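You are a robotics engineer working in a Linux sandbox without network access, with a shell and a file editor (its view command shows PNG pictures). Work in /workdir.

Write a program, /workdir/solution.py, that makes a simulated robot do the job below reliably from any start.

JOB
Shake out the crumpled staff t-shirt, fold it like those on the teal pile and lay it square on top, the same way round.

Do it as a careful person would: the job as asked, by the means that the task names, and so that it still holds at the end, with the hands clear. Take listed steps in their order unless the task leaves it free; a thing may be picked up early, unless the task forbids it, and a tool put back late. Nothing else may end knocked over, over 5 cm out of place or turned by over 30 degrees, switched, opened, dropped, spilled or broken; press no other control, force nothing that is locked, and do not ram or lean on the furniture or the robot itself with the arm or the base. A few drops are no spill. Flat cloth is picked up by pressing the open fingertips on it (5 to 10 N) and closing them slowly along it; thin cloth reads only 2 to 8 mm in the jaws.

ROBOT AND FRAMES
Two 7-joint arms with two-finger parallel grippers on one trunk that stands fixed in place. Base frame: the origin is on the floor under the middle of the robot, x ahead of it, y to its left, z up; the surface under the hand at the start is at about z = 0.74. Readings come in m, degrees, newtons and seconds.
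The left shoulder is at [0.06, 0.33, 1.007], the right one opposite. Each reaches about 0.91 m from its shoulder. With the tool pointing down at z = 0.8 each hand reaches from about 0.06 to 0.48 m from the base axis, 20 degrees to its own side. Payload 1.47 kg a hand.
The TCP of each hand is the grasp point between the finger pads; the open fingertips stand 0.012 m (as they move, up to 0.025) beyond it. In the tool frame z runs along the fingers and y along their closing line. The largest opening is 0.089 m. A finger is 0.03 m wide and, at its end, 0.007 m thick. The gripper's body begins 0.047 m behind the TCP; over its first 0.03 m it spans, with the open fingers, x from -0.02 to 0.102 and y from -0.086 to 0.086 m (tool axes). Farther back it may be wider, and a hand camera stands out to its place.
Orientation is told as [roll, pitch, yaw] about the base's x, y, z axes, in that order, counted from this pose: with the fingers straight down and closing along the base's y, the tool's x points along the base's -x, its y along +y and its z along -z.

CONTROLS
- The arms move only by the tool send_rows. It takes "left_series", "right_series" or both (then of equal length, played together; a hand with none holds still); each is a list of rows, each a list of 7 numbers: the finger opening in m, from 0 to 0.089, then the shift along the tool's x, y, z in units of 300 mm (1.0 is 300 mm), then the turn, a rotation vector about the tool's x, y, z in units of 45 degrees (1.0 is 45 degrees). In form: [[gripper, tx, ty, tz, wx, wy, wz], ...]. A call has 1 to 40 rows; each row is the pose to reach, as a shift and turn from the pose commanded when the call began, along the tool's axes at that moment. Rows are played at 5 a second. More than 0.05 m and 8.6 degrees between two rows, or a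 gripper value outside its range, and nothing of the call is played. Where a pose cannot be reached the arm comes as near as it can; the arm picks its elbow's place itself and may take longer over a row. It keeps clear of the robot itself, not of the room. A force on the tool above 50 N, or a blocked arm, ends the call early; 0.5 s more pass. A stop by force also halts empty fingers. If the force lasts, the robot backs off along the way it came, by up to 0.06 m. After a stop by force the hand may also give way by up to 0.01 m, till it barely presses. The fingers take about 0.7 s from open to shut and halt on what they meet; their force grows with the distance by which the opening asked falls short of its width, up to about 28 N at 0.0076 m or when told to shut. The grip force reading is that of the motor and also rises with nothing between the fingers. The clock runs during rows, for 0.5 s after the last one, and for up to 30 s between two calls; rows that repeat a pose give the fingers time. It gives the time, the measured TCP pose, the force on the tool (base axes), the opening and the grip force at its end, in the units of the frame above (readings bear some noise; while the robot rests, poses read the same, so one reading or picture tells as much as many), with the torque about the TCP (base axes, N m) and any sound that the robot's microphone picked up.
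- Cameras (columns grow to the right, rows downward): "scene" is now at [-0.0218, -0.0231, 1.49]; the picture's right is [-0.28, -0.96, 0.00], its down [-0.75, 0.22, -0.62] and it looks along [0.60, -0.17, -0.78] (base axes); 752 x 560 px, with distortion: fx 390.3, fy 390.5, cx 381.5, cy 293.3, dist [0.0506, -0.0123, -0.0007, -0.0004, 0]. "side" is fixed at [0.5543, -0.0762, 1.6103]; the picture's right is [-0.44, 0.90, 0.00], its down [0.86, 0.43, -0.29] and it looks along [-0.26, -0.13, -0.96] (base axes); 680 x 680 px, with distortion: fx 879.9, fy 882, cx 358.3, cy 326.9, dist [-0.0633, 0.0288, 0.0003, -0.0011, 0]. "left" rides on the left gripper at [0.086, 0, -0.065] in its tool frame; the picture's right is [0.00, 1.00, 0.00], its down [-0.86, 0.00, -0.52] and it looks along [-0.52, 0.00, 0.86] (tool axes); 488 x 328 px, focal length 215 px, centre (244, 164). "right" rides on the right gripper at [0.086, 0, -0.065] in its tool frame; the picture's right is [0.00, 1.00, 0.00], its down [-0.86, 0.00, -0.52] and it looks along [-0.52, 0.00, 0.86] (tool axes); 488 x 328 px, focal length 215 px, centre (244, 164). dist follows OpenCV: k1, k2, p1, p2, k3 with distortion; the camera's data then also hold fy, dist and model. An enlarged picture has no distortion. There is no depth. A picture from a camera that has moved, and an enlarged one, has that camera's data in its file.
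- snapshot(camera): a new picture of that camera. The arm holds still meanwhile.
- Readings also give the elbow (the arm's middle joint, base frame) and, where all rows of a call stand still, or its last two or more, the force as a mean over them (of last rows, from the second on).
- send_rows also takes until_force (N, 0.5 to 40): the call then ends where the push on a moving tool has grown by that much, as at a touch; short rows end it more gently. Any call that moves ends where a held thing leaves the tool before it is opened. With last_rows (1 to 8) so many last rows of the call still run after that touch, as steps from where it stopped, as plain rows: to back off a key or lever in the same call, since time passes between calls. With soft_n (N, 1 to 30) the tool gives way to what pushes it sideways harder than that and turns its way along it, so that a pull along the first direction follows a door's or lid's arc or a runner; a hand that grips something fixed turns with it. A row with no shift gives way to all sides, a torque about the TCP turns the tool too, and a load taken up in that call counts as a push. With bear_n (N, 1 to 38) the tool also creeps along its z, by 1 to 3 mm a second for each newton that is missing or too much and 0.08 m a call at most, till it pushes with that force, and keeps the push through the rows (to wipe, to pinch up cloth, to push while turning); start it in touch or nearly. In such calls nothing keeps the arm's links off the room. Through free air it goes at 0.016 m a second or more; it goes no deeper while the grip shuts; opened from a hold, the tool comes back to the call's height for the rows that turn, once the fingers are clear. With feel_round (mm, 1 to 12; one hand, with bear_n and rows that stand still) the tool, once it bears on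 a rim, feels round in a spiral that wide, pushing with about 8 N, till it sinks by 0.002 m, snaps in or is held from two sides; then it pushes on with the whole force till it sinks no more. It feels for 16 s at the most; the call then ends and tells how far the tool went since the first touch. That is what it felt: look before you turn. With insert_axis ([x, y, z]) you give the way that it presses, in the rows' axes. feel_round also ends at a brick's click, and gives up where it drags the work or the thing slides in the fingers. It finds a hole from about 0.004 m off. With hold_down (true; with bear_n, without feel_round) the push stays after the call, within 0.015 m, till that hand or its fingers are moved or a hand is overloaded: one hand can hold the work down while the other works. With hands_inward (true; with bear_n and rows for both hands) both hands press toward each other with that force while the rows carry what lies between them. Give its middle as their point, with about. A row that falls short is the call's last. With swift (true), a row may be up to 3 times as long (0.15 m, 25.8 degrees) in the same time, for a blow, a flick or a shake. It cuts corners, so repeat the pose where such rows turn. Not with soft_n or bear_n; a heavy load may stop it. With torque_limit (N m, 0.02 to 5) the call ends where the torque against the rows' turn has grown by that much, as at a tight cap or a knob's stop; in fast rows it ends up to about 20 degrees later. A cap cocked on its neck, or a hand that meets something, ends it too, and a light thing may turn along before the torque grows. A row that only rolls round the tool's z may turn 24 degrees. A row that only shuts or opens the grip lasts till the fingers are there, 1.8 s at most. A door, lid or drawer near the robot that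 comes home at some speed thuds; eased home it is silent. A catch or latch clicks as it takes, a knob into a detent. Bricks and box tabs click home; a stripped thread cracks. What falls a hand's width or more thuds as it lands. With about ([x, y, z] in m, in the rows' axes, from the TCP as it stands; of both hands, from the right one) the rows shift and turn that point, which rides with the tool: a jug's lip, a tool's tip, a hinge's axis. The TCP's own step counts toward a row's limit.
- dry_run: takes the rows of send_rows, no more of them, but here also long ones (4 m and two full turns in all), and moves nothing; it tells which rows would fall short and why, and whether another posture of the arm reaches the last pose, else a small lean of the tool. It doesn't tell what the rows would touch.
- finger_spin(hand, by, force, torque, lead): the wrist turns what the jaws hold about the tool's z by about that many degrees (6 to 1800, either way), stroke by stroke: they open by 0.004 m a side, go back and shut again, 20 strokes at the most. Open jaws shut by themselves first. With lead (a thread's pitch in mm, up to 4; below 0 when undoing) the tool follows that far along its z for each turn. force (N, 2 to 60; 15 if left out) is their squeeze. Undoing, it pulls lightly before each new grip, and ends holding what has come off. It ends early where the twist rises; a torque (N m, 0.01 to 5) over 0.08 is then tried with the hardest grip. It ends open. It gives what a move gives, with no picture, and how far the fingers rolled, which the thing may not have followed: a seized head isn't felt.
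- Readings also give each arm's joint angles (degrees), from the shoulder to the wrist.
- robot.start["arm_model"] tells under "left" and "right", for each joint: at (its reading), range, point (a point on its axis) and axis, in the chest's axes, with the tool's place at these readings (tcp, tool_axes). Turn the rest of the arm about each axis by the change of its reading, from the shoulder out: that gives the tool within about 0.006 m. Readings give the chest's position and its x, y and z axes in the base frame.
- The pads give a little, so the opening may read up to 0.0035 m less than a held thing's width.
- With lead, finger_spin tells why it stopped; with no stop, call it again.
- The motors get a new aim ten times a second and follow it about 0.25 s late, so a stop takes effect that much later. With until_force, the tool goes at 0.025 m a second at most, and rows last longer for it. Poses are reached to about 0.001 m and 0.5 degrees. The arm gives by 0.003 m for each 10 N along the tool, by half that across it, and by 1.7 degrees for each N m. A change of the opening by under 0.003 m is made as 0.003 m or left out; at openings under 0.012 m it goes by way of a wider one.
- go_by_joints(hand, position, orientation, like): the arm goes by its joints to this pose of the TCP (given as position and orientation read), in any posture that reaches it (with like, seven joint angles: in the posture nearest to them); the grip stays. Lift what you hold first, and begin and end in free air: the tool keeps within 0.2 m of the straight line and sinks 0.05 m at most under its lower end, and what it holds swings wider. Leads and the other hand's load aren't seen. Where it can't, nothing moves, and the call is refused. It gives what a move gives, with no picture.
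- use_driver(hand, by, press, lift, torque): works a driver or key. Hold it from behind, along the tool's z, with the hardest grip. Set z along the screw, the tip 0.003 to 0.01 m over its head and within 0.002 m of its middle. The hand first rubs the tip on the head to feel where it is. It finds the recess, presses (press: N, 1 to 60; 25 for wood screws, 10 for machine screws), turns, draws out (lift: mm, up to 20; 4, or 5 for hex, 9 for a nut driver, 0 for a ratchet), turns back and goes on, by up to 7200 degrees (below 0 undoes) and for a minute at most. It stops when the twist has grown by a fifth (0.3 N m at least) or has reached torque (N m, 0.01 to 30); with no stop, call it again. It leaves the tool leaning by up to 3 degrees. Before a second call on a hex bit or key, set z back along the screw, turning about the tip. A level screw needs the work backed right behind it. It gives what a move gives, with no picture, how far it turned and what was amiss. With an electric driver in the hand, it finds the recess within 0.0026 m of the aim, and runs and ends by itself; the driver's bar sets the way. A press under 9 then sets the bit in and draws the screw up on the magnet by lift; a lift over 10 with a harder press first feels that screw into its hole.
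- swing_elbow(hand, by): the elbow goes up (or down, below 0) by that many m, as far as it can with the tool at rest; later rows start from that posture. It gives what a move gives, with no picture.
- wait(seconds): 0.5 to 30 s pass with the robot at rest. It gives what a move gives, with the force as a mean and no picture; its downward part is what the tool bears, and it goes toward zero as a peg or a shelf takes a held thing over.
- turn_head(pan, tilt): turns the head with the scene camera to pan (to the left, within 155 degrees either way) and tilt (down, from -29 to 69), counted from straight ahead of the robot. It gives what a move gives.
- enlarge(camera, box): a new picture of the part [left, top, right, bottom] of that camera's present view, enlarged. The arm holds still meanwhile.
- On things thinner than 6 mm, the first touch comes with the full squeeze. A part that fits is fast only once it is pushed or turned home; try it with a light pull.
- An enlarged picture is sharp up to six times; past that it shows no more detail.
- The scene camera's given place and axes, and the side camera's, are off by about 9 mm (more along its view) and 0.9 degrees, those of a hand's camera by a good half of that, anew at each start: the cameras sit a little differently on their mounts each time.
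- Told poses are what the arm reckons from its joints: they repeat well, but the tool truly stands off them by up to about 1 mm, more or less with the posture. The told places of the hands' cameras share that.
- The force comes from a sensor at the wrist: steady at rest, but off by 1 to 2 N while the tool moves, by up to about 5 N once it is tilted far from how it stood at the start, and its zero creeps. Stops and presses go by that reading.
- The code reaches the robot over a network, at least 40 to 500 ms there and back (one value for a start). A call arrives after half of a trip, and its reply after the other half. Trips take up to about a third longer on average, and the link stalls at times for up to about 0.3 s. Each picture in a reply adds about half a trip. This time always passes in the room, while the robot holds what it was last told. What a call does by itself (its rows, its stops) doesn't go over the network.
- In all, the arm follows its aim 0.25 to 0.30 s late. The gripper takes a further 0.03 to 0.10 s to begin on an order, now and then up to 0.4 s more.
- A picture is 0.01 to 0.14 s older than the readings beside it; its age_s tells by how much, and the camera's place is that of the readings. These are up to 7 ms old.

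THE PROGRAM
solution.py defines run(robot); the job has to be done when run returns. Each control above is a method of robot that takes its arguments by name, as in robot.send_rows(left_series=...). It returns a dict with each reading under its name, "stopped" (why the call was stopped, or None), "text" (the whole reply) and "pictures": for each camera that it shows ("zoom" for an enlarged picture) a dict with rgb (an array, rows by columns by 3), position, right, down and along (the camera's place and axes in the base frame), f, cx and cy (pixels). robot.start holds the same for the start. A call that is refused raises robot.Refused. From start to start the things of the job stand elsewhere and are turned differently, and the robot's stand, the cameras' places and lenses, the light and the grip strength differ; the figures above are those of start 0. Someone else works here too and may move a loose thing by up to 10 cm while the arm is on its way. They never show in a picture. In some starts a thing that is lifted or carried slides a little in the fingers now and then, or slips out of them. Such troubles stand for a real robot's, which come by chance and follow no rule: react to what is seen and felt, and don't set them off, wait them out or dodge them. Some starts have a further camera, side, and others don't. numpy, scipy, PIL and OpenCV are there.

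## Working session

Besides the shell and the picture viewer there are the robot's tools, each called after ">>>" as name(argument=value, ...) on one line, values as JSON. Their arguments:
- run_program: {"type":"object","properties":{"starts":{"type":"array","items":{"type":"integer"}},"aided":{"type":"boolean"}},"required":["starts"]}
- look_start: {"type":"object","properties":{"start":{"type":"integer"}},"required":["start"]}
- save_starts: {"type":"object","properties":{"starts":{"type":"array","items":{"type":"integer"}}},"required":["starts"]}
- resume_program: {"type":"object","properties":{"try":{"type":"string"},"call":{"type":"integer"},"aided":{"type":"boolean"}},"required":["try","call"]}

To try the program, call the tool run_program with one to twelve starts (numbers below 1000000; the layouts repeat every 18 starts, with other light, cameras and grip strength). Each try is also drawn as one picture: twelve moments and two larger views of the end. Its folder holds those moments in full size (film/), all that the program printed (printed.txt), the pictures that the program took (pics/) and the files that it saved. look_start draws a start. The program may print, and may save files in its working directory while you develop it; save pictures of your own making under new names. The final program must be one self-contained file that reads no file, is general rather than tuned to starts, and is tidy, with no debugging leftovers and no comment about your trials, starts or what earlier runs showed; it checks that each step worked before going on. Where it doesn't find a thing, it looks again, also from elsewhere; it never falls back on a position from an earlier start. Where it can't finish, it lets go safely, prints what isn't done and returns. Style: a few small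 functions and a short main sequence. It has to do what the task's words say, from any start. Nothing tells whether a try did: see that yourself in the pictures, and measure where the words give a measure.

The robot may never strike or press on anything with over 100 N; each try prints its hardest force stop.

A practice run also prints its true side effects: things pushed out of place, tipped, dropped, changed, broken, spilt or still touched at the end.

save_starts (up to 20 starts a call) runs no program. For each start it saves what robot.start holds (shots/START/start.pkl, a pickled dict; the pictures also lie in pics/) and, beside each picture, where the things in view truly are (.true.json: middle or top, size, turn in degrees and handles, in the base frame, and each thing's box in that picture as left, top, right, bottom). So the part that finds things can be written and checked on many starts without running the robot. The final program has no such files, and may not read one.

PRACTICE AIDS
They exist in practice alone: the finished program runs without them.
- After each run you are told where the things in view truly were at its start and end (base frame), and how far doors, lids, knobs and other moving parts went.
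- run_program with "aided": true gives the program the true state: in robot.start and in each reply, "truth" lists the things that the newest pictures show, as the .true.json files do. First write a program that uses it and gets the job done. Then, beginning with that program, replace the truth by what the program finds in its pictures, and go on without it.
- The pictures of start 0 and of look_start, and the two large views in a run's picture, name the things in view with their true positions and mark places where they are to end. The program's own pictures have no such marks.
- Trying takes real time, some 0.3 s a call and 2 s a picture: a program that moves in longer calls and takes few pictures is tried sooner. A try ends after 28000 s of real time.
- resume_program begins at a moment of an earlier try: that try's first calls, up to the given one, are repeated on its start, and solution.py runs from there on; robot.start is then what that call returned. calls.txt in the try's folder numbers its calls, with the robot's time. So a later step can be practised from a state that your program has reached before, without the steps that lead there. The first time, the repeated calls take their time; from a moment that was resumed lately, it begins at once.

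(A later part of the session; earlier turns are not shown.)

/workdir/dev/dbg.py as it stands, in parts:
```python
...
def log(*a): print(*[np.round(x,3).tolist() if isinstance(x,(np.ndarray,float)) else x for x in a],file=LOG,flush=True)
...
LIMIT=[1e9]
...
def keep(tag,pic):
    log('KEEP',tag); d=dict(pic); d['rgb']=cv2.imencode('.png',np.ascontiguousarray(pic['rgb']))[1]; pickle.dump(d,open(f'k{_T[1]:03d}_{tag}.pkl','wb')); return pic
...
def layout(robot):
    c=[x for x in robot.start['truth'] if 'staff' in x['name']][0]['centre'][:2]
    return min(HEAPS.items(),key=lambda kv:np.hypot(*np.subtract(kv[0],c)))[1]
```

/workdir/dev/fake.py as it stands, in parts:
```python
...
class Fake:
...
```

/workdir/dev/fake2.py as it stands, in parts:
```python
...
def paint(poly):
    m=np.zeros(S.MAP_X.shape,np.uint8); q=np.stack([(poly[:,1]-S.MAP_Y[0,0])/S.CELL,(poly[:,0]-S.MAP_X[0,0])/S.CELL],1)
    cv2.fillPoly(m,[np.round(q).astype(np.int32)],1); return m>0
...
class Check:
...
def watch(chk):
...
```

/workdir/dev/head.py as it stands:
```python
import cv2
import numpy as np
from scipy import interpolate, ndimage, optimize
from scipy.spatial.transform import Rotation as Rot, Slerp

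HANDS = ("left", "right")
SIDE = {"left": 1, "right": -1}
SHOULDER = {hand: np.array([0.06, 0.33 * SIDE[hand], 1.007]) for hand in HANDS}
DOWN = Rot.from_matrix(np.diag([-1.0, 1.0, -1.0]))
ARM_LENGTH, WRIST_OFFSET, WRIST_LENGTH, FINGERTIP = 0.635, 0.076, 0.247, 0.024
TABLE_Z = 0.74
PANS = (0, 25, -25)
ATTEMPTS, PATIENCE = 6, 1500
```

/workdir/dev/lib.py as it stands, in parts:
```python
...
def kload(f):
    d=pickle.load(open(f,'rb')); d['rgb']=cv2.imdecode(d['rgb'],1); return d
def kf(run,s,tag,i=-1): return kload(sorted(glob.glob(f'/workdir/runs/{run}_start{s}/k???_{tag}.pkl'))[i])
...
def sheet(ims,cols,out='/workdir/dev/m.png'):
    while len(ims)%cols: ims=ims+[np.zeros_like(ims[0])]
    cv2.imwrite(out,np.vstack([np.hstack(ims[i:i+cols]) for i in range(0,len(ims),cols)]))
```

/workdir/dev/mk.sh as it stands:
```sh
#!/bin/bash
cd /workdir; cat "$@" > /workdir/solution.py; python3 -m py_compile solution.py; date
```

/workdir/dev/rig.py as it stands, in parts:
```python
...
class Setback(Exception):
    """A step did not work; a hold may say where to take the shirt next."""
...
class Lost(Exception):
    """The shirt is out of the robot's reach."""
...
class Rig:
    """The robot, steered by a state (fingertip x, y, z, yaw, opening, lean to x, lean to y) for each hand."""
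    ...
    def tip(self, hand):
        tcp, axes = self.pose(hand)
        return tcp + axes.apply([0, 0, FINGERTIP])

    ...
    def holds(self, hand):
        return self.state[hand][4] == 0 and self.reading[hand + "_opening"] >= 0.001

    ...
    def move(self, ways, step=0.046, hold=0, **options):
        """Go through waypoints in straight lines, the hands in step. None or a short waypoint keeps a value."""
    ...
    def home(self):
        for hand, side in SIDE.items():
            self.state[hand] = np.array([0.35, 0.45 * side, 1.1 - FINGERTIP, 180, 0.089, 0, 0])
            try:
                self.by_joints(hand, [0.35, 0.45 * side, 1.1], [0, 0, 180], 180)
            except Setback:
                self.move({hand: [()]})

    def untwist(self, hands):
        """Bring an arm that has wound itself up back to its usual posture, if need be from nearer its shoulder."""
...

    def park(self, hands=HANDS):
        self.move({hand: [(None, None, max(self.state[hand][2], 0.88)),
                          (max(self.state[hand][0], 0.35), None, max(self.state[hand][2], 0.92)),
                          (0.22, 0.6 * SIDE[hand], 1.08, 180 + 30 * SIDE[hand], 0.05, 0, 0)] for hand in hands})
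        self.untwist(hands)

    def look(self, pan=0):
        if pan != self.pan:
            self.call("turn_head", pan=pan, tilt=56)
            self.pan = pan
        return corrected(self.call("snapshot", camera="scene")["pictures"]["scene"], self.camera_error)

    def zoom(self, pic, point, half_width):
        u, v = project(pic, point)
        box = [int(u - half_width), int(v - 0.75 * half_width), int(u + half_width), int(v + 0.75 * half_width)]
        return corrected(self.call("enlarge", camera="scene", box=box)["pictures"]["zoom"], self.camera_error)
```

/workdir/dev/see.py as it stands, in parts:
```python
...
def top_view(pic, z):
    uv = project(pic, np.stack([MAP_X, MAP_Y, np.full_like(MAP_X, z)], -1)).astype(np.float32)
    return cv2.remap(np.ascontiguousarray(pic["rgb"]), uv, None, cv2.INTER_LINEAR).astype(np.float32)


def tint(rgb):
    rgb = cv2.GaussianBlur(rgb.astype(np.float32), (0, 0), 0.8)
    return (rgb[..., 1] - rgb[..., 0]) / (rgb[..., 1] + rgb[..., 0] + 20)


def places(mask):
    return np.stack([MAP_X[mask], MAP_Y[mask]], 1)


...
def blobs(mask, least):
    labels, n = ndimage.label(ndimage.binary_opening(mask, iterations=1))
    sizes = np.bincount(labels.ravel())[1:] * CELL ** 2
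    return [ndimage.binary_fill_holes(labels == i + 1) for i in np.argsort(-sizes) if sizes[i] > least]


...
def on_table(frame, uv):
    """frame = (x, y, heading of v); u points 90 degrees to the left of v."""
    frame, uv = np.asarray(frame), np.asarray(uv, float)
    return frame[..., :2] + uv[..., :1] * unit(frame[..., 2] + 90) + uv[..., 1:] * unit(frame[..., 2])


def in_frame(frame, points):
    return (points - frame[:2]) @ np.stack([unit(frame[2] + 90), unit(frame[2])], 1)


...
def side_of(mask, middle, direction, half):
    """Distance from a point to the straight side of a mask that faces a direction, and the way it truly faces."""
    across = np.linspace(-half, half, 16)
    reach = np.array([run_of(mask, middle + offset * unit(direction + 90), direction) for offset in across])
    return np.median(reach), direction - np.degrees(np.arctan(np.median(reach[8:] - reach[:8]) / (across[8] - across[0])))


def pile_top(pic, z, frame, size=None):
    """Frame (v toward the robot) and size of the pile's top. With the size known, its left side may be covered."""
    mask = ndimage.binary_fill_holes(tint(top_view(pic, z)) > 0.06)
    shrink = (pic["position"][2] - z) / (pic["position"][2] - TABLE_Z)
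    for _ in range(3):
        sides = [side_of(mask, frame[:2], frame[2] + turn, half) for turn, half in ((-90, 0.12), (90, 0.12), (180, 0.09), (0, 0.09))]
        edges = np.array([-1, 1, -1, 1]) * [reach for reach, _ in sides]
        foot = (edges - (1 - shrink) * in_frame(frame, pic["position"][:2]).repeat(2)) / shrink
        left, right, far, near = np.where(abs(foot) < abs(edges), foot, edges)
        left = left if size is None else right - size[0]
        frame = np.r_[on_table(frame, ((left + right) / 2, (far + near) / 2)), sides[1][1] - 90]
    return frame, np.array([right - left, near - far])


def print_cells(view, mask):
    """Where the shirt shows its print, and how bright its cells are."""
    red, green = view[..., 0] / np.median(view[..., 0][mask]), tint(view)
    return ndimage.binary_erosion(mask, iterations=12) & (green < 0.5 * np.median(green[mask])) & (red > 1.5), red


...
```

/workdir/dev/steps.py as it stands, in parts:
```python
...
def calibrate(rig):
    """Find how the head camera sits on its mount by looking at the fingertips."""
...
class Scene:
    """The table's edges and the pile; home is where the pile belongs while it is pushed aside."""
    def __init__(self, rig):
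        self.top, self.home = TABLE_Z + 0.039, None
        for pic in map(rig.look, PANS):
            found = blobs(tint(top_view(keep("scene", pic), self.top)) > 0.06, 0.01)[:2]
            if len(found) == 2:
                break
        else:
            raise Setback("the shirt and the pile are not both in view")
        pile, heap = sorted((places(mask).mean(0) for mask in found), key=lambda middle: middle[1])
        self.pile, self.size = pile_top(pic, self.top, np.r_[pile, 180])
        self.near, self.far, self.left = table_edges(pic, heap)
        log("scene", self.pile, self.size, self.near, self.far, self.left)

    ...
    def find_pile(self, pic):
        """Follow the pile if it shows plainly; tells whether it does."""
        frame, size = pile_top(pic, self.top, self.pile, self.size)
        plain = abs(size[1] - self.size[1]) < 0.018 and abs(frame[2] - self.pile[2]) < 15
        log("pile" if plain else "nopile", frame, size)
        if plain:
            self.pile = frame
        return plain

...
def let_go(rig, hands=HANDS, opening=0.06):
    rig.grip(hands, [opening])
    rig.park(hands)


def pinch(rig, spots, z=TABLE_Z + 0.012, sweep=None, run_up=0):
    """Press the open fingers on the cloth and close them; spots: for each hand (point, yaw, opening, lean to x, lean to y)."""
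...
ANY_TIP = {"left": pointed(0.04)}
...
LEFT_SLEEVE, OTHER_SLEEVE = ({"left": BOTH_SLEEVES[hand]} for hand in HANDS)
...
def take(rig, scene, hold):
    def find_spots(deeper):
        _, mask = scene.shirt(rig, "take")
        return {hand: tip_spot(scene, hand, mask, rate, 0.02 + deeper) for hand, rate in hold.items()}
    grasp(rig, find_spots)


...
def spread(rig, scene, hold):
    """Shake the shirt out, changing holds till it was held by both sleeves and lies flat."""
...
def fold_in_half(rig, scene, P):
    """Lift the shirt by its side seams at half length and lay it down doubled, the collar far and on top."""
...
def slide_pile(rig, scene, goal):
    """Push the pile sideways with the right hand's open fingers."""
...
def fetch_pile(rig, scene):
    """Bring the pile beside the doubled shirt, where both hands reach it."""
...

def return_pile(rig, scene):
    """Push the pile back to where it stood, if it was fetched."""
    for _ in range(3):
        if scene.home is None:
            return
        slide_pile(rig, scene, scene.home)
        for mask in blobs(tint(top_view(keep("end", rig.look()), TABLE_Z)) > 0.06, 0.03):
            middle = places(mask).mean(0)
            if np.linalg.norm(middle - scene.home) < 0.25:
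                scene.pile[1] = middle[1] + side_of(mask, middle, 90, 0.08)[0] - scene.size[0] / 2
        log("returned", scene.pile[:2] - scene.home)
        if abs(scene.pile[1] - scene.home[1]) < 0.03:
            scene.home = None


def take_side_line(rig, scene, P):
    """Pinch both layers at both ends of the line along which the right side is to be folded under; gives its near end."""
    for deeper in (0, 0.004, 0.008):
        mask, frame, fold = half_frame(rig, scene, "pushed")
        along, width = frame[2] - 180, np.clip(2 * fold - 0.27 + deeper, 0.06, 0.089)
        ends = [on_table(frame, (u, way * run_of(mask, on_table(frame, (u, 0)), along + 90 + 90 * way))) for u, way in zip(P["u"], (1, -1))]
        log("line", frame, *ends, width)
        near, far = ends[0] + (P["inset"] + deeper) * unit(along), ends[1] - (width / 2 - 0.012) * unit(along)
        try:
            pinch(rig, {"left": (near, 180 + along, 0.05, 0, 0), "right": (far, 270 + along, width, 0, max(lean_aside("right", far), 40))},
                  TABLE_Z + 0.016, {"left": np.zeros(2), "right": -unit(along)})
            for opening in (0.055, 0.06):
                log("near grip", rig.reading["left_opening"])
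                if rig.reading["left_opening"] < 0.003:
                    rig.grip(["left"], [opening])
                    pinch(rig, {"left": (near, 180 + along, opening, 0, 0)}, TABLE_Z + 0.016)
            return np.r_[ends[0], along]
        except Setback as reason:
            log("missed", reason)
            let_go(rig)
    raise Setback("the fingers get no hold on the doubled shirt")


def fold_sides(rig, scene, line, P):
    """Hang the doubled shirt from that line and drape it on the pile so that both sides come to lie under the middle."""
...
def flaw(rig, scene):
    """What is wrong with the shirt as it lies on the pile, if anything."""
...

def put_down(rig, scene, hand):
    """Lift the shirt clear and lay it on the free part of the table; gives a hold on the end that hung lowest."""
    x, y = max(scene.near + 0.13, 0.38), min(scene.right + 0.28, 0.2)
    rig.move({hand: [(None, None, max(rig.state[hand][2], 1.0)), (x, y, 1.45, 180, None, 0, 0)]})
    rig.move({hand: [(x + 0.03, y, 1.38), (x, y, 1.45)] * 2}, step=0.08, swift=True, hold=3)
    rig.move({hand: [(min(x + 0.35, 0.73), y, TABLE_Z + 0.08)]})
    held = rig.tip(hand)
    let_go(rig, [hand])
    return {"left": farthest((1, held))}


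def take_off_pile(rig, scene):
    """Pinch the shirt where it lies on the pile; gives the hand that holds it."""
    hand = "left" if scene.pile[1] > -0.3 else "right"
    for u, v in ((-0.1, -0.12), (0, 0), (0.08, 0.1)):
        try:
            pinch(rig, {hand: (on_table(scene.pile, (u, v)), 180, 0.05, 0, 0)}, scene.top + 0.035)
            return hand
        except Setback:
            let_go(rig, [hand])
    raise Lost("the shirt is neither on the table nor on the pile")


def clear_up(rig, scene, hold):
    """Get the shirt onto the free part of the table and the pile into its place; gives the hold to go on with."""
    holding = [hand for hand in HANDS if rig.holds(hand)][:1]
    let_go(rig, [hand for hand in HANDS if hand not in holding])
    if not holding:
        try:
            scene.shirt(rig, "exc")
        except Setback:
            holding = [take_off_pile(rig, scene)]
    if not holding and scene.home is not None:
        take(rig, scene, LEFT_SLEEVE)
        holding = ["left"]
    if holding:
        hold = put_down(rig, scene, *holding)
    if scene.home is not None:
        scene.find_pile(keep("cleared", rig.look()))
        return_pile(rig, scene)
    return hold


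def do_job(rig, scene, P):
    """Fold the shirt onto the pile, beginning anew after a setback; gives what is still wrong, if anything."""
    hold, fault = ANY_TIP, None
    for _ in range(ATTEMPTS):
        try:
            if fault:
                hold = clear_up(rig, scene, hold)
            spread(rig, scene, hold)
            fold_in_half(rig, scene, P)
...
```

```bash
cd /workdir; python3 - <<'E'
s=open('dev/steps.py').read()
def sub(a,b,new):
    global s
    i=s.index(a); j=s.index(b,i) if b else len(s)
    s=s[:i]+new+s[j:]
sub('def return_pile','def take_side_line','''def return_pile(rig, scene):
    """Push the fetched pile back to where it stood."""
    for _ in range(3):
        try:
            slide_pile(rig, scene, scene.home)
        except Setback:
            rig.park(["right"])
        for mask in blobs(tint(top_view(keep("end", rig.look()), TABLE_Z)) > 0.06, 0.03):
            middle = places(mask).mean(0)
            if np.linalg.norm(middle - scene.pile[:2]) < 0.2:
                scene.pile[1] = middle[1] + side_of(mask, middle, 90, 0.08)[0] - scene.size[0] / 2
        log("returned", scene.pile[:2] - scene.home)
        if abs(scene.pile[1] - scene.home[1]) < 0.03:
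            scene.home = None
            return
    raise Setback("the pile is not back in its place")


''')
sub('def put_down','    x, y = max','''def put_down(rig, scene):
    """Lift the held shirt clear and lay it on the free part of the table; gives a hold on the end that hung lowest."""
    hand, other = HANDS if rig.holds("left") else HANDS[::-1]
    let_go(rig, [other])
''')
sub('def take_off_pile',None,'''def take_off_pile(rig, scene):
    """Pinch the shirt where it lies on the pile."""
    hand = "left" if scene.pile[1] > -0.3 else "right"
    for u, v in ((-0.1, -0.12), (0, 0), (0.08, 0.1)):
        try:
            return pinch(rig, {hand: (on_table(scene.pile, (u, v)), 180, 0.05, 0, 0)}, scene.top + 0.035)
        except Setback:
            let_go(rig, [hand])
    raise Lost("the shirt is neither on the table nor on the pile")


def clear_up(rig, scene, hold):
    """Get the shirt onto the free part of the table and the pile into its place; gives the hold to go on with."""
    if not any(map(rig.holds, HANDS)):
        let_go(rig)
        try:
            scene.shirt(rig, "exc")
        except Setback:
            take_off_pile(rig, scene)
        else:
            if scene.home is None:
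                return hold
            take(rig, scene, LEFT_SLEEVE)
    hold = put_down(rig, scene)
    if scene.home is not None:
        scene.find_pile(keep("cleared", rig.look()))
        return_pile(rig, scene)
    return hold


def do_job(rig, scene, P):
    """Fold the shirt onto the pile, beginning anew after a setback; gives what is still wrong, if anything."""
    hold, fault = ANY_TIP, None
    for _ in range(ATTEMPTS):
        try:
            if fault:
                hold = clear_up(rig, scene, hold)
            spread(rig, scene, hold)
            fold_in_half(rig, scene, P)
            fetch_pile(rig, scene)
            fold_sides(rig, scene, take_side_line(rig, scene, P), P)
            hold, fault = ANY_TIP, flaw(rig, scene)
        except Setback as reason:
            hold, fault = reason.hold or ANY_TIP, reason
        except Lost as reason:
            return reason
        log("SETBACK" if fault else "GOOD", fault)
        if not fault or rig.reading["clock"] > PATIENCE:
            break
    return fault


def wind_up(rig, scene):
    """Lay down what is still held, draw the hands clear and put the pile back."""
    if any(map(rig.holds, HANDS)):
        put_down(rig, scene)
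    let_go(rig)
    if scene.home is not None:
        return_pile(rig, scene)
''')
open('dev/steps.py','w').write(s)
s=open('dev/rig.py').read()
sub('    def park','    def look','''    def park(self, hands=HANDS):
        """Draw the hands up and aside, out of the camera's view."""
        rests = {hand: (0.22, 0.6 * SIDE[hand], 1.08, 180 + 30 * SIDE[hand], 0.05, 0, 0) for hand in hands}
        ways = {hand: [(None, None, max(self.state[hand][2], 0.88)), (max(self.state[hand][0], 0.35), None, max(self.state[hand][2], 0.92)), rest]
                for hand, rest in rests.items() if np.linalg.norm(self.tip(hand) - rest[:3]) > 0.03}
        if ways:
            self.move(ways)
            self.untwist(ways)

''')
open('dev/rig.py','w').write(s)
E
cat > dev/e14.py <<'E'
def run(robot):
    g=Rig(robot); k=layout(robot); L=[0,7,10,14,15,17,4,11,6,8,9,16]; i=L.index(k)
    P=dict(skew=(0.02,0.04)[i%2],iron=(0,(0.04,2.5))[i//2%2],mid=0.372,drop=0.012,inset=0.011,pull=0.004,u=(0.138,0.12),end=0.121,dv=0.011,lag=-0.023)
    log(k,P)
    try:
        g.home(); calibrate(g); g.park()
        sc=Scene(g); LIMIT[0]=400
        fault=do_job(g,sc,P); wind_up(g,sc); log('END',fault)
        keep('ez',g.zoom(g.look(),[*sc.pile[:2],sc.top],115))
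    except Exception as e:
        log(traceback.format_exc()); print('EXC',repr(e)[:150]); keep('exc',g.look())
E
dev/mk.sh dev/head.py dev/see.py dev/rig.py dev/steps.py dev/dbg.py dev/e14.py
cat > /tmp/w/t.py <<'E'
exec(open('/workdir/dev/fake2.py').read())
S.PILE.update({14:(.525,-.574),15:(.575,-.574)})
for k in eval(sys.argv[1]):
    r=fake.Fake(k); px,py=S.PILE[k]; chk=Check(); old=watch(chk); S.Rig.wall=px+0.465
    S.calibrate=lambda g: None; S.layout=lambda r: k
    def init(s,rig):
        s.top=0.779; s.pile=np.array([px-0.015,py,180.]); s.size=np.array([0.264,0.335]); s.near,s.far,s.left=px-0.23,px+0.47,py+1.024
        s.home=None; global SC; SC=s
    S.Scene.__init__=init
    S.Scene.find_pile=lambda s,p: True
    xe=px-0.235; yc=py+0.572; end=max(xe+0.45,0.8)
    def rect(fr,w,l): return S.on_table(np.array(fr),[(-w,-l),(w,-l),(w,l),(-w,l)])
    def seq():
        yield rect([xe+0.25,py+0.48,0],0.12,0.12); yield rect([xe+0.2,yc,0],0.3,0.06)
        d=np.array([(end+.02,yc+.38),(end+.02,yc-.38),(end-.2,yc-.15),(end-.2,yc-.24),(end-.36,yc-.24),(end-.33,yc+.1)]); yield d; yield d
        sh=S.on_table(np.array([end+0.19,yc,180]),S.EDGE); sh[:,0]=np.minimum(sh[:,0],end+0.02); yield sh; yield sh
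        while 1: yield rect([max(xe+0.015,0.26)+0.17,min(-0.2+0.44,SC.left-0.25),180],0.24,0.17)
    it=seq()
    def shirt(s,rig,tag,z=0): m=paint(next(it)); return np.where(m[...,None],[20,120,110],[200,150,100]).astype(np.float32),m
    def hf(rig,sc,tag):
        m=sc.shirt(rig,tag)[1]; return m,np.r_[S.places(m).mean(0),180],0.18
    S.half_frame=hf; S.flaw=lambda g,s: None
    S.Scene.shirt=shirt
    S.run(r); S.Rig.play=old; print(k,r.r['clock'],{a:round(float(v),3) for a,v in chk.w.items() if v<0.01 and a[0]!='base'},[l[:40] for l in open('log.txt') if l[:3] in('SET','GOO','END','ret','nex')])
E
cd /tmp/w && python3 t.py "[0,7,10,14,15,17,4,6,8]"
```

```text
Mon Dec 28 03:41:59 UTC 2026
0 196.1 {} ['next 0.033 0.736 left 0\n', 'GOOD None\n', 'returned [0.0, 0.003]\n', 'END None\n']
7 196.1 {} ['next 0.033 0.736 left 0\n', 'GOOD None\n', 'returned [0.0, 0.003]\n', 'END None\n', 'next 0.033 0.736 left 0\n', 'GOOD None\n', 'returned [0.0, -0.017]\n', 'END None\n']
10 171.0 {('wall', 'take'): 0.003, ('wall', 'shake_out'): 0.003} ['next 0.033 0.736 left 0\n', 'GOOD None\n', 'returned [0.0, 0.003]\n', 'END None\n', 'next 0.033 0.736 left 0\n', 'GOOD None\n', 'returned [0.0, -0.017]\n', 'END None\n', 'next 0.033 0.695 left 0\n', 'GOOD None\n', 'returned [0.0, -0.007]\n', 'END None\n']
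EXC Setback('the pile is not back in its place')
14 223.2 {} ['next 0.033 0.736 left 0\n', 'GOOD None\n', 'returned [0.0, 0.003]\n', 'END None\n', 'next 0.033 0.736 left 0\n', 'GOOD None\n', 'returned [0.0, -0.017]\n', 'END None\n', 'next 0.033 0.695 left 0\n', 'GOOD None\n', 'returned [0.0, -0.007]\n', 'END None\n', 'next 0.033 0.736 left 0\n', 'GOOD None\n', 'returned [0.0, 0.041]\n', 'returned [0.0, 0.041]\n', 'returned [0.0, 0.041]\n']
EXC Setback('the pile is not back in its place')
15 222.9 {} ['next 0.033 0.736 left 0\n', 'GOOD None\n', 'returned [0.0, 0.003]\n', 'END None\n', 'next 0.033 0.736 left 0\n', 'GOOD None\n', 'returned [0.0, -0.017]\n', 'END None\n', 'next 0.033 0.695 left 0\n', 'GOOD None\n', 'returned [0.0, -0.007]\n', 'END None\n', 'next 0.033 0.736 left 0\n', 'GOOD None\n', 'returned [0.0, 0.041]\n', 'returned [0.0, 0.041]\n', 'returned [0.0, 0.041]\n', 'next 0.033 0.736 left 0\n', 'GOOD None\n', 'returned [0.0, 0.043]\n', 'returned [0.0, 0.043]\n', 'returned [0.0, 0.043]\n']
17 197.1 {} ['next 0.033 0.736 left 0\n', 'GOOD None\n', 'returned [0.0, 0.003]\n', 'END None\n', 'next 0.033 0.736 left 0\n', 'GOOD None\n', 'returned [0.0, -0.017]\n', 'END None\n', 'next 0.033 0.695 left 0\n', 'GOOD None\n', 'returned [0.0, -0.007]\n', 'END None\n', 'next 0.033 0.736 left 0\n', 'GOOD None\n', 'returned [0.0, 0.041]\n', 'returned [0.0, 0.041]\n', 'returned [0.0, 0.041]\n', 'next 0.033 0.736 left 0\n', 'GOOD None\n', 'returned [0.0, 0.043]\n', 'returned [0.0, 0.043]\n', 'returned [0.0, 0.043]\n', 'next 0.033 0.736 left 0\n', 'GOOD None\n', 'returned [0.0, -0.007]\n', 'END None\n']
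4 191.2 {} ['next 0.033 0.736 left 0\n', 'GOOD None\n', 'returned [0.0, 0.003]\n', 'END None\n', 'next 0.033 0.736 left 0\n', 'GOOD None\n', 'returned [0.0, -0.017]\n', 'END None\n', 'next 0.033 0.695 left 0\n', 'GOOD None\n', 'returned [0.0, -0.007]\n', 'END None\n', 'next 0.033 0.736 left 0\n', 'GOOD None\n', 'returned [0.0, 0.041]\n', 'returned [0.0, 0.041]\n', 'returned [0.0, 0.041]\n', 'next 0.033 0.736 left 0\n', 'GOOD None\n', 'returned [0.0, 0.043]\n', 'returned [0.0, 0.043]\n', 'returned [0.0, 0.043]\n', 'next 0.033 0.736 left 0\n', 'GOOD None\n', 'returned [0.0, -0.007]\n', 'END None\n', 'next 0.033 0.736 left 0\n', 'GOOD None\n', 'returned [0.0, 0.011]\n', 'END None\n']
6 164.5 {('wall', 'take'): 0.001, ('wall', 'shake_out'): 0.001} ['next 0.033 0.736 left 0\n', 'GOOD None\n', 'returned [0.0, 0.003]\n', 'END None\n', 'next 0.033 0.736 left 0\n', 'GOOD None\n', 'returned [0.0, -0.017]\n', 'END None\n', 'next 0.033 0.695 left 0\n', 'GOOD None\n', 'returned [0.0, -0.007]\n', 'END None\n', 'next 0.033 0.736 left 0\n', 'GOOD None\n', 'returned [0.0, 0.041]\n', 'returned [0.0, 0.041]\n', 'returned [0.0, 0.041]\n', 'next 0.033 0.736 left 0\n', 'GOOD None\n', 'returned [0.0, 0.043]\n', 'returned [0.0, 0.043]\n', 'returned [0.0, 0.043]\n', 'next 0.033 0.736 left 0\n', 'GOOD None\n', 'returned [0.0, -0.007]\n', 'END None\n', 'next 0.033 0.736 left 0\n', 'GOOD None\n', 'returned [0.0, 0.011]\n', 'END None\n', 'next 0.033 0.668 left 0\n', 'GOOD None\n', 'returned [0.0, 0.007]\n', 'END None\n']
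8 197.1 {} ['next 0.033 0.736 left 0\n', 'GOOD None\n', 'returned [0.0, 0.003]\n', 'END None\n', 'next 0.033 0.736 left 0\n', 'GOOD None\n', 'returned [0.0, -0.017]\n', 'END None\n', 'next 0.033 0.695 left 0\n', 'GOOD None\n', 'returned [0.0, -0.007]\n', 'END None\n', 'next 0.033 0.736 left 0\n', 'GOOD None\n', 'returned [0.0, 0.041]\n', 'returned [0.0, 0.041]\n', 'returned [0.0, 0.041]\n', 'next 0.033 0.736 left 0\n', 'GOOD None\n', 'returned [0.0, 0.043]\n', 'returned [0.0, 0.043]\n', 'returned [0.0, 0.043]\n', 'next 0.033 0.736 left 0\n', 'GOOD None\n', 'returned [0.0, -0.007]\n', 'END None\n', 'next 0.033 0.736 left 0\n', 'GOOD None\n', 'returned [0.0, 0.011]\n', 'END None\n', 'next 0.033 0.668 left 0\n', 'GOOD None\n', 'returned [0.0, 0.007]\n', 'END None\n', 'next 0.033 0.736 left 0\n', 'GOOD None\n', 'returned [0.0, -0.005]\n', 'END None\n']
```

```bash
cd /workdir; cat > /tmp/w/pl.py <<'E'
exec(open('/workdir/dev/lib.py').read())
for d in sorted(glob.glob('/workdir/runs/01[67]_*')):
    L=open(d+'/log.txt').read(); sc=re.findall(r'^scene (\[.*?\]) (\[.*?\])',L,re.M)[0]; fr0,size=np.array(eval(sc[0])),np.array(eval(sc[1])); out=[]
    work=np.array([np.clip(fr0[0],0.45,0.56),np.interp(fr0[0],[0.41,0.61],[-0.18,-0.25]),180])
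    for f in sorted(glob.glob(d+'/k???_*.pkl')):
        tag=f.split('_')[-1][:-4]
        if tag in('take','lay','half','pushed','done','cleared'):
            st=work if tag in('pushed','done','cleared') else fr0
            fr,sz=pile_top(kload(f),0.779,st,size); out.append('%s %d/%d/%d/%d'%(tag[:2],*((fr-st)[:2]*1000),fr[2]-st[2],(sz[1]-size[1])*1000))
        if tag=='end':
            for mask in blobs(tint(top_view(kload(f), 0.74)) > 0.06, 0.03):
                middle = places(mask).mean(0); out.append('END %.3f %.3f'%(np.linalg.norm(middle-fr0[:2]),middle[1] + side_of(mask, middle, 90, 0.08)[0] - size[0] / 2-fr0[1]))
    print(d[-3:],size,'; '.join(out))
E
python3 /tmp/w/pl.py
```

```text
109 [0.263 0.306] ta 0/0/0/0; ta 0/0/0/0; la 4/0/0/-8; ta 4/0/0/-8; la 7/0/0/-13; ha 6/0/0/-13; pu -23/-1/1/28; do -15/-11/2/42
110 [0.264 0.336] ta 0/0/0/0; ta 0/0/0/0; la 0/0/0/0; ta 0/0/0/0; la 0/0/0/0; ta 0/0/0/0; ta 0/0/0/0; ta 1/0/0/-3; ta 1/0/0/-3
111 [0.264 0.336] ta 0/0/0/0; ta 0/0/0/0; la 2/0/0/-4; ha 3/0/0/-7; pu -5/0/1/1; do -6/-12/0/0
112 [0.265 0.304] ta 0/0/0/0; ta 0/0/0/1; la 14/0/0/-26; ta 14/0/0/-26; la 10/0/0/-18; ha 13/0/0/-25; pu -24/1/0/30; do -17/-9/0/45
113 [0.266 0.309] ta 0/0/0/0; ta 0/0/0/0; la 12/0/0/-25; ta 11/0/0/-26; la 11/0/0/-26; ha 11/0/0/-26; pu -27/0/0/28; do -24/-5/4/36
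114 [0.263 0.325] ta 0/0/0/0; ta 0/0/0/0; la 0/0/0/0; ha 0/0/0/0; pu -42/11/2/1; do -41/8/4/9
116 [0.26  0.331] ta 0/0/0/0; ta 0/0/0/0; la 0/0/0/0; ta 0/0/0/-1; la 0/0/0/0; ha 0/0/0/0; pu -2/0/1/3; do 4/-12/1/7
117 [0.259 0.33 ] ta 0/0/0/0; ta 0/0/0/0; la 0/0/0/-1; ta 0/0/0/0; la 0/0/0/0; ta 0/0/0/-1; ta 0/0/0/-1; la 0/0/0/0; ta 0/0/0/-1; ta 0/0/0/0
119 [0.259 0.319] ta 0/0/0/2; ta 0/0/0/2; la 19/0/0/-40; ha 16/0/0/-32; pu -17/1/1/14; do -12/-11/0/19
120 [0.262 0.326] ta 0/0/0/0; ta 0/0/0/0; la 0/0/0/0; ta 0/0/0/0; ta 0/0/0/0; la 0/0/0/0; ta 0/0/0/0; ta 0/0/0/0; la 0/0/0/0; ta 0/0/0/0
121 [0.26  0.329] ta 0/0/0/0; ta 0/0/0/0; la 0/0/0/0; ha 0/0/0/0; pu -3/1/1/0; do -2/-13/4/1
124 [0.266 0.335] ta 0/0/0/0; ta 0/0/0/0; la 0/0/0/0; ha 0/0/0/0; pu -25/0/0/3; do -23/-15/1/7
127 [0.26  0.308] ta 0/0/0/0; ta 0/0/0/0; la 8/0/0/-17; ha 11/0/0/-22; pu -22/3/1/23; do -18/-6/1/33; END 0.037 0.004
128 [0.261 0.331] ta 0/0/0/0; ta 0/0/0/0; la 10/0/0/-19; ha 9/0/0/-18; pu -2/0/0/0; do 2/-19/-1/12; END 0.041 0.004
129 [0.261 0.331] ta 0/0/0/0; ta 0/0/0/0; la 1/0/0/-4; ta 1/0/0/-4; la 2/0/0/-5; ha 2/0/0/-5; pu -3/2/1/2; do 1/-7/3/12; END 0.037 0.004
130 [0.262 0.311] ta 0/0/0/0; ta 0/0/0/0; la 7/0/0/-16; ta 8/0/0/-15; la 9/0/0/-18; ha 9/0/0/-18; ta 8/0/0/-16; ta 8/0/0/-16; la 9/0/0/-17; ta 9/0/0/-18; la 6/0/0/-11; ta 5/0/0/-12
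131 [0.262 0.299] ta 0/0/0/0; ta 0/0/0/0; la -14/0/0/27; ta -14/0/0/27; la 8/0/0/-17; ha 8/0/0/-17; pu -28/0/0/33; do -17/-12/2/57; END 0.044 0.004
132 [0.269 0.336] ta 0/0/0/0; ta 0/0/0/0; la 0/0/0/-1; ha 0/0/0/0; pu -38/0/0/0; do -42/-10/2/8; END 0.014 0.005
134 [0.261 0.33 ] ta 0/0/0/0; ta 0/0/0/0; la 0/0/0/0; ta 0/0/0/0; ta 0/0/0/0; la 0/0/0/0; ta 0/0/0/0; ta 0/0/0/0; ta 0/0/0/0
135 [0.264 0.331] ta 0/0/0/0; ta 0/0/0/0; la 0/0/0/0; ta 0/0/0/0; la 0/0/0/0; ha 0/0/0/0; pu -3/0/0/1; do 2/-12/4/17; cl -3/0/0/1; ta -3/-3/0/0
137 [0.259 0.326] ta 0/0/0/0; ta 0/0/0/0; la 20/0/0/-41; ha 23/0/0/-47; pu -13/2/1/7; cl -13/2/2/7; ta 7/-1/0/0; ta 7/-1/0/0; la 26/-1/0/-38; ta 26/-1/0/-38
138 [0.262 0.329] ta 0/0/0/-1; ta 0/0/0/0; la 0/0/0/-1; ha 0/0/0/-1; pu 3/0/1/0; do 9/-17/2/10; cl 3/0/1/0; ta -11/-3/0/-3; ta -11/-3/0/-3
139 [0.26  0.329] ta 0/0/0/0; ta 0/0/0/0; la 0/0/0/0; ha 0/0/0/0; pu -2/3/1/0; do 6/-14/1/14; END 0.043 0.004
142 [0.264 0.331] ta 0/0/0/0; ta 0/0/0/0; la 0/0/0/1; ta -1/0/0/1; ta -1/0/0/1; la 0/0/0/0; ha -1/0/0/1; pu -27/2/1/5; do -25/-3/3/9; cl -27/2/1/5
```

```bash
cd /workdir; python3 - <<'E'
exec(open('/workdir/dev/lib.py').read())
ims=[]
for s,t in ((131,'scene'),(137,'lay'),(127,'end'),(131,'pushed')):
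    ims.append(np.ascontiguousarray(kf('017',s,t,0)['rgb'][:,:,::-1]))
sheet(ims,2)
E
grep -h "^scene" runs/01[67]_*/log.txt | cut -c1-120
```

```text
scene [0.421, -0.428, 180.0] [0.263, 0.306] 0.195 0.893 0.598
scene [0.458, -0.527, 180.0] [0.264, 0.336] 0.245 0.945 0.503
scene [0.463, -0.478, 179.105] [0.264, 0.336] 0.25 0.95 0.549
scene [0.426, -0.425, 179.105] [0.265, 0.304] 0.199 0.897 0.595
scene [0.424, -0.428, 179.552] [0.266, 0.309] 0.195 0.893 0.598
scene [0.405, -0.216, 180.895] [0.263, 0.325] 0.195 0.881 0.817
scene [0.559, -0.574, 179.105] [0.26, 0.331] 0.348 1.05 0.452
scene [0.507, -0.524, 179.664] [0.259, 0.33] 0.297 0.993 0.502
scene [0.414, -0.524, 180.0] [0.259, 0.319] 0.196 0.892 0.5
scene [0.608, -0.628, 180.0] [0.262, 0.326] 0.394 1.092 0.401
scene [0.507, -0.477, 180.0] [0.26, 0.329] 0.296 0.994 0.552
scene [0.412, -0.326, 180.0] [0.266, 0.335] 0.198 0.896 0.697
scene [0.424, -0.423, 180.0] [0.26, 0.308] 0.199 0.899 0.603
scene [0.457, -0.527, 180.0] [0.261, 0.331] 0.248 0.944 0.501
scene [0.459, -0.475, 180.0] [0.261, 0.331] 0.246 0.944 0.554
scene [0.423, -0.426, 179.552] [0.262, 0.311] 0.197 0.899 0.602
scene [0.427, -0.424, 180.0] [0.262, 0.299] 0.196 0.892 0.601
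scene [0.408, -0.226, 179.552] [0.269, 0.336] 0.195 0.893 0.8
scene [0.56, -0.577, 180.0] [0.261, 0.33] 0.346 1.048 0.452
scene [0.51, -0.528, 179.105] [0.264, 0.331] 0.297 0.999 0.499
scene [0.412, -0.522, 180.0] [0.259, 0.326] 0.197 0.893 0.505
scene [0.604, -0.628, 180.0] [0.262, 0.329] 0.395 1.089 0.399
scene [0.509, -0.475, 180.0] [0.26, 0.329] 0.298 0.994 0.551
scene [0.414, -0.323, 180.0] [0.264, 0.331] 0.2 0.9 0.702
```

View /workdir/dev/m.png

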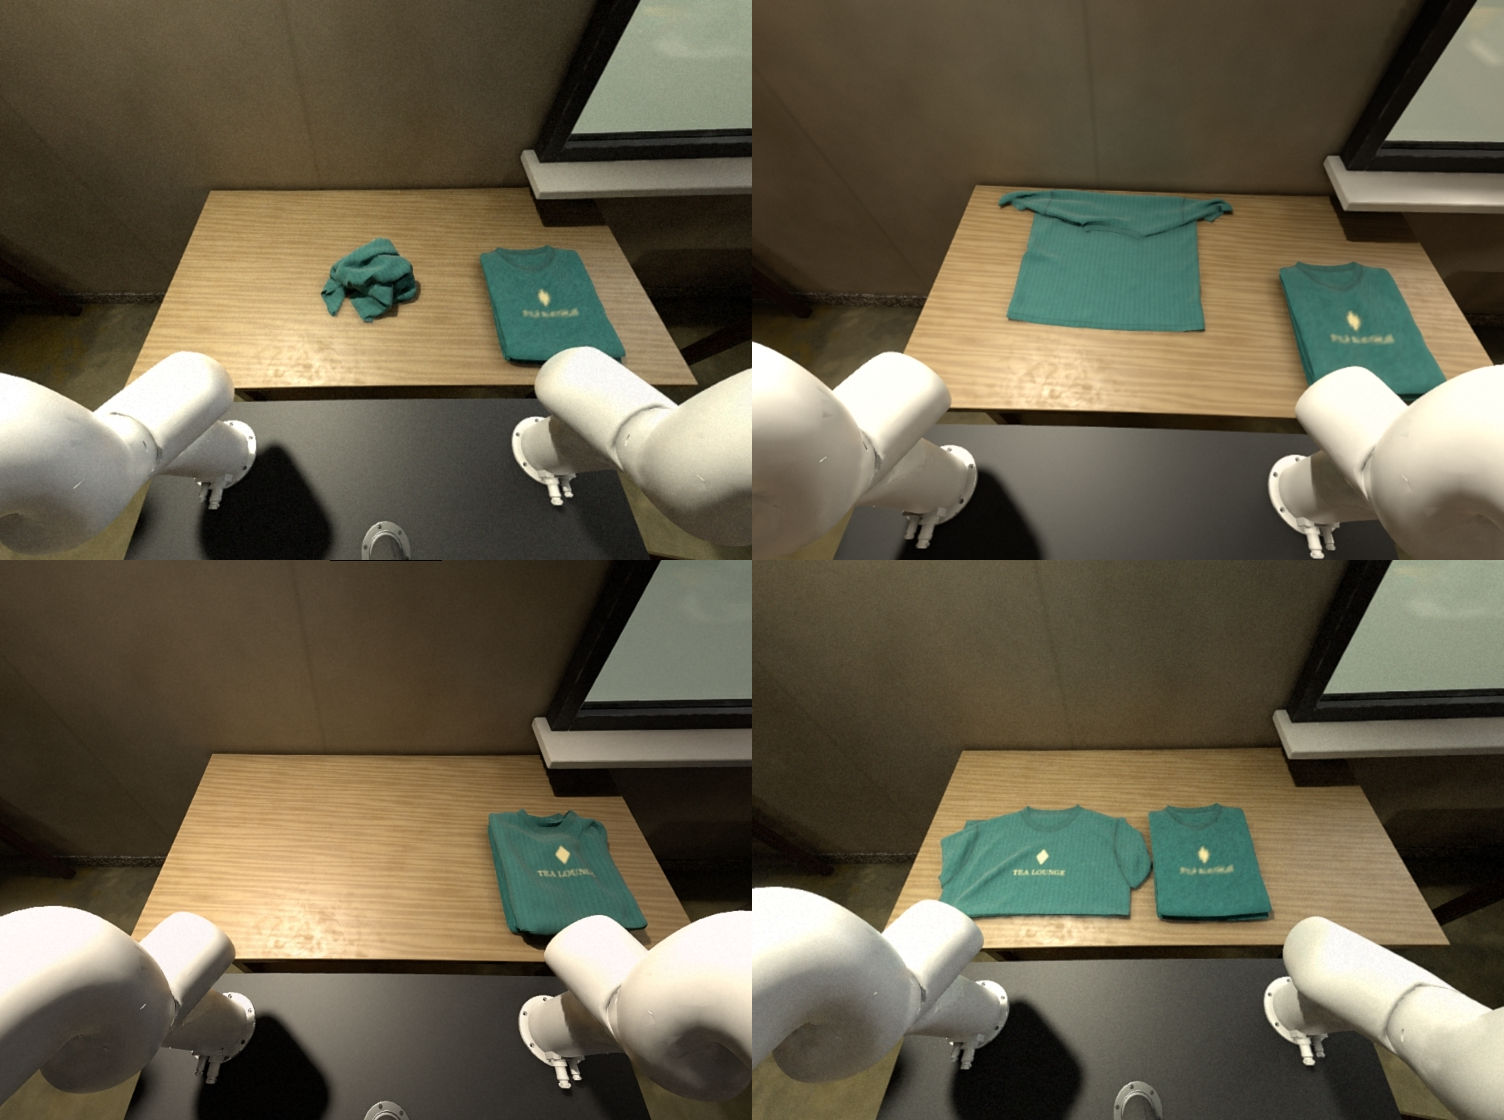

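```bash
cd /workdir; python3 - <<'E'
def sub(a,b,new):
    global s
    i=s.index(a); j=s.index(b,i) if b else len(s)
    s=s[:i]+new+s[j:]
s=open('dev/see.py').read()
sub('def pile_top','def print_cells','''def pile_top(pic, frame):
    """Frame (v toward the robot) of the pile's top, from its far and right edges, and the length that shows."""
    mask = ndimage.binary_fill_holes(tint(top_view(pic, PILE_Z)) > 0.06)
    shrink = (pic["position"][2] - PILE_Z) / (pic["position"][2] - TABLE_Z)
    for _ in range(3):
        sides = [side_of(mask, frame[:2], frame[2] + turn, half) for turn, half in ((90, 0.12), (180, 0.09), (0, 0.09))]
        edges = np.array([1, -1, 1]) * [reach for reach, _ in sides]
        foot = (edges - (1 - shrink) * in_frame(frame, pic["position"][:2])[[0, 1, 1]]) / shrink
        right, far, near = np.where(abs(foot) < abs(edges), foot, edges)
        frame = np.r_[on_table(frame, (right - PILE_WIDTH / 2, far + PILE_LENGTH / 2)), sides[0][1] - 90]
    return frame, near - far


''')
open('dev/see.py','w').write(s)
s=open('dev/head.py').read()
s=s.replace('TABLE_Z = 0.74\n','TABLE_Z, PILE_Z, PILE_WIDTH, PILE_LENGTH = 0.74, 0.779, 0.262, 0.333\n')
open('dev/head.py','w').write(s)
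s=open('dev/steps.py').read()
s=s.replace('''        self.top, self.home = TABLE_Z + 0.039, None
''','''        self.home = None
''').replace('self.pile, self.size = pile_top(pic, self.top, np.r_[pile, 180])','self.pile, _ = pile_top(pic, np.r_[pile, 180])')
s=s.replace('log("scene", self.pile, self.size,','log("scene", self.pile, [0, 0],')
s=s.replace('''        frame, size = pile_top(pic, self.top, self.pile, self.size)
        plain = abs(size[1] - self.size[1]) < 0.018 and abs(frame[2] - self.pile[2]) < 15
        log("pile" if plain else "nopile", frame, size)''','''        frame, length = pile_top(pic, self.pile)
        plain = -0.06 < length - PILE_LENGTH < 0.015 and abs(frame[2] - self.pile[2]) < 15
        log("pile" if plain else "nopile", frame, length)''')
for o in('self','scene'):
    s=s.replace(o+'.top',"PILE_Z").replace(o+'.size[0]','PILE_WIDTH').replace(o+'.size[1]','PILE_LENGTH')
open('dev/steps.py','w').write(s)
s=open('dev/e14.py').read().replace('sc.top','PILE_Z'); open('dev/e14.py','w').write(s)
E
grep -n "\.size\|\.top" dev/steps.py
cat > /tmp/w/pl.py <<'E'
exec(open('/workdir/dev/lib.py').read())
for d in sorted(glob.glob('/workdir/runs/01[67]_*')):
    L=open(d+'/log.txt').read(); sc=re.findall(r'^scene (\[.*?\]) (\[.*?\])',L,re.M)[0]; fr0=np.array(eval(sc[0])); out=[]
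    work=np.array([np.clip(fr0[0],0.45,0.56),np.interp(fr0[0],[0.41,0.61],[-0.18,-0.25]),180]); LL=L.split('\n')
    for f in sorted(glob.glob(d+'/k???_*.pkl')):
        tag=f.split('_')[-1][:-4]; n=int(f.split('/')[-1][1:4])
        if tag in('scene','lay','half','pushed','cleared'):
            i=[j for j,l in enumerate(LL) if l.startswith(f'{n} snapshot')][0]; T=[eval(re.findall(r'\[.*?\]',l)[0]) for l in LL[i+1:i+6] if 'OTHER folded' in l]
            if not T: continue
            T=max(T,key=lambda c:c[2])
            fr,ln=pile_top(kload(f),work if tag in('pushed','cleared') else fr0); out.append('%s %d/%d/%d'%(tag[:2],*((fr[:2]-T[:2])*1000),(ln-PILE_LENGTH)*1000))
    print(d[-3:],'; '.join(out))
E
python3 /tmp/w/pl.py
dev/mk.sh dev/head.py dev/see.py dev/rig.py dev/steps.py dev/dbg.py dev/e14.py; cd /tmp/w; sed -i "s/\[l\[:40\] for l in open('log.txt') if l\[:3\] in('SET','GOO','END','ret','nex')\]/[l[:40] for l in open('log.txt') if l[:3] in('SET','GOO','END','ret','nex')][-3:]/" t.py; python3 t.py "[0,6,8]"
```

```text
109 sc -17/-4/-26; la -17/-4/-36; la -17/-4/-40; ha -17/-4/-40
110 sc -15/-4/2; la -15/-3/1; la -15/-4/2
111 sc -10/-5/2; la -10/-5/-1; ha -10/-5/-4
112 sc -13/-2/-28; la -13/-1/-56; la -13/-1/-48; ha -13/-1/-54
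113 sc -13/-5/-24; la -13/-4/-49; la -13/-4/-50; ha -13/-4/-50
114 
116 
117 
119 sc -17/2/-13; la -17/2/-53; ha -17/2/-46
120 
121 
124 
127 sc -13/2/-23; la -13/2/-42; ha -13/2/-46
128 sc -19/-2/-1; la -19/-2/-22; ha -18/-2/-20
129 sc -17/0/-2; la -17/0/-6; la -17/0/-7; ha -17/0/-7
130 sc -13/-2/-21; la -13/-2/-38; la -13/-1/-40; ha -13/-2/-40; la -12/-1/-39; la -12/-2/-34
131 sc -15/0/-33; la -15/0/-6; la -15/0/-51; ha -15/0/-51
132 
134 
135 
137 sc -16/3/-7; la -16/3/-49; ha -16/3/-54; la -16/4/-46
138 
139 
142 
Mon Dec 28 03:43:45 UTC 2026
0 196.1 {} ['GOOD None\n', 'returned [0.0, 0.004]\n', 'END None\n']
6 164.7 {('wall', 'take'): 0.001, ('wall', 'shake_out'): 0.001} ['GOOD None\n', 'returned [0.0, 0.008]\n', 'END None\n']
8 195.5 {} ['GOOD None\n', 'returned [0.0, -0.004]\n', 'END None\n']
```

```bash
cd /workdir; sed -i 's/-0.06 < length - PILE_LENGTH/-0.08 < length - PILE_LENGTH/' dev/steps.py; grep -B6 "KEEP pushed" runs/017_start129/log.txt | cut -c1-150; grep -B5 "KEEP scene" runs/017_start135/log.txt | cut -c1-150
```

```text
69 send_rows 219.8 r4 | l [0.221, 0.599, 1.081] F[0.1, -0.1, 0.1] o0.0493 | r [0.22, -0.6, 1.081] F[-0.3, -0.1, -0.2] o0.0499  J [-57, -31, 0, -34, -3
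70 snapshot 219.8 r1 | l [0.221, 0.599, 1.081] F[0.1, -0.1, 0.1] o0.0493 | r [0.22, -0.6, 1.081] F[-0.3, -0.1, -0.2] o0.0499  J [-57, -31, 0, -34, -33
   TRUE [[0.57, 0.465, 0.749], [0.545, 0.034, 0.742], [0.445, 0.002, 0.742], [0.436, 0.485, 0.741]] [0.622, 0.251, 0.742] 0.51 0.779 C [[0.537, -0.009
pile [0.456, -0.194, 181.007]
71 snapshot 219.8 r1 | l [0.221, 0.599, 1.081] F[0.1, -0.1, 0.1] o0.0493 | r [0.22, -0.6, 1.081] F[-0.3, -0.1, -0.2] o0.0499  J [-57, -31, 0, -34, -33
   TRUE [[0.57, 0.465, 0.749], [0.545, 0.034, 0.742], [0.445, 0.002, 0.742], [0.436, 0.485, 0.741]] [0.622, 0.251, 0.742] 0.51 0.779 C [[0.537, -0.009
KEEP pushed
cal [1, -17] 0.486
camera [-0.005, 0.007, 0.012, 0.008, 0.004, 0.018] 0.493 4
11 send_rows 19.1 r5 | l [0.22, 0.602, 1.076] F[-0.1, -0.2, 0.0] o0.0495 | r [0.222, -0.6, 1.08] F[0.1, 0.2, -0.1] o0.0495  J [-48, -31, -8, -48, -31,
12 snapshot 19.1 r2 | l [0.22, 0.602, 1.076] F[-0.1, -0.2, 0.0] o0.0495 | r [0.222, -0.6, 1.08] F[0.1, 0.2, -0.1] o0.0495  J [-48, -31, -8, -48, -31, 
   TRUE [[0.505, -0.101, 0.742], [0.445, -0.158, 0.741], [0.577, -0.215, 0.741], [0.429, -0.046, 0.741]] [0.563, -0.15, 0.748] 0.13 0.869 C [[0.665, -
KEEP scene
```

```bash
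cd /workdir; dev/mk.sh dev/head.py dev/see.py dev/rig.py dev/steps.py dev/dbg.py dev/e14.py
```

```text
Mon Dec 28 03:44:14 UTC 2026
```

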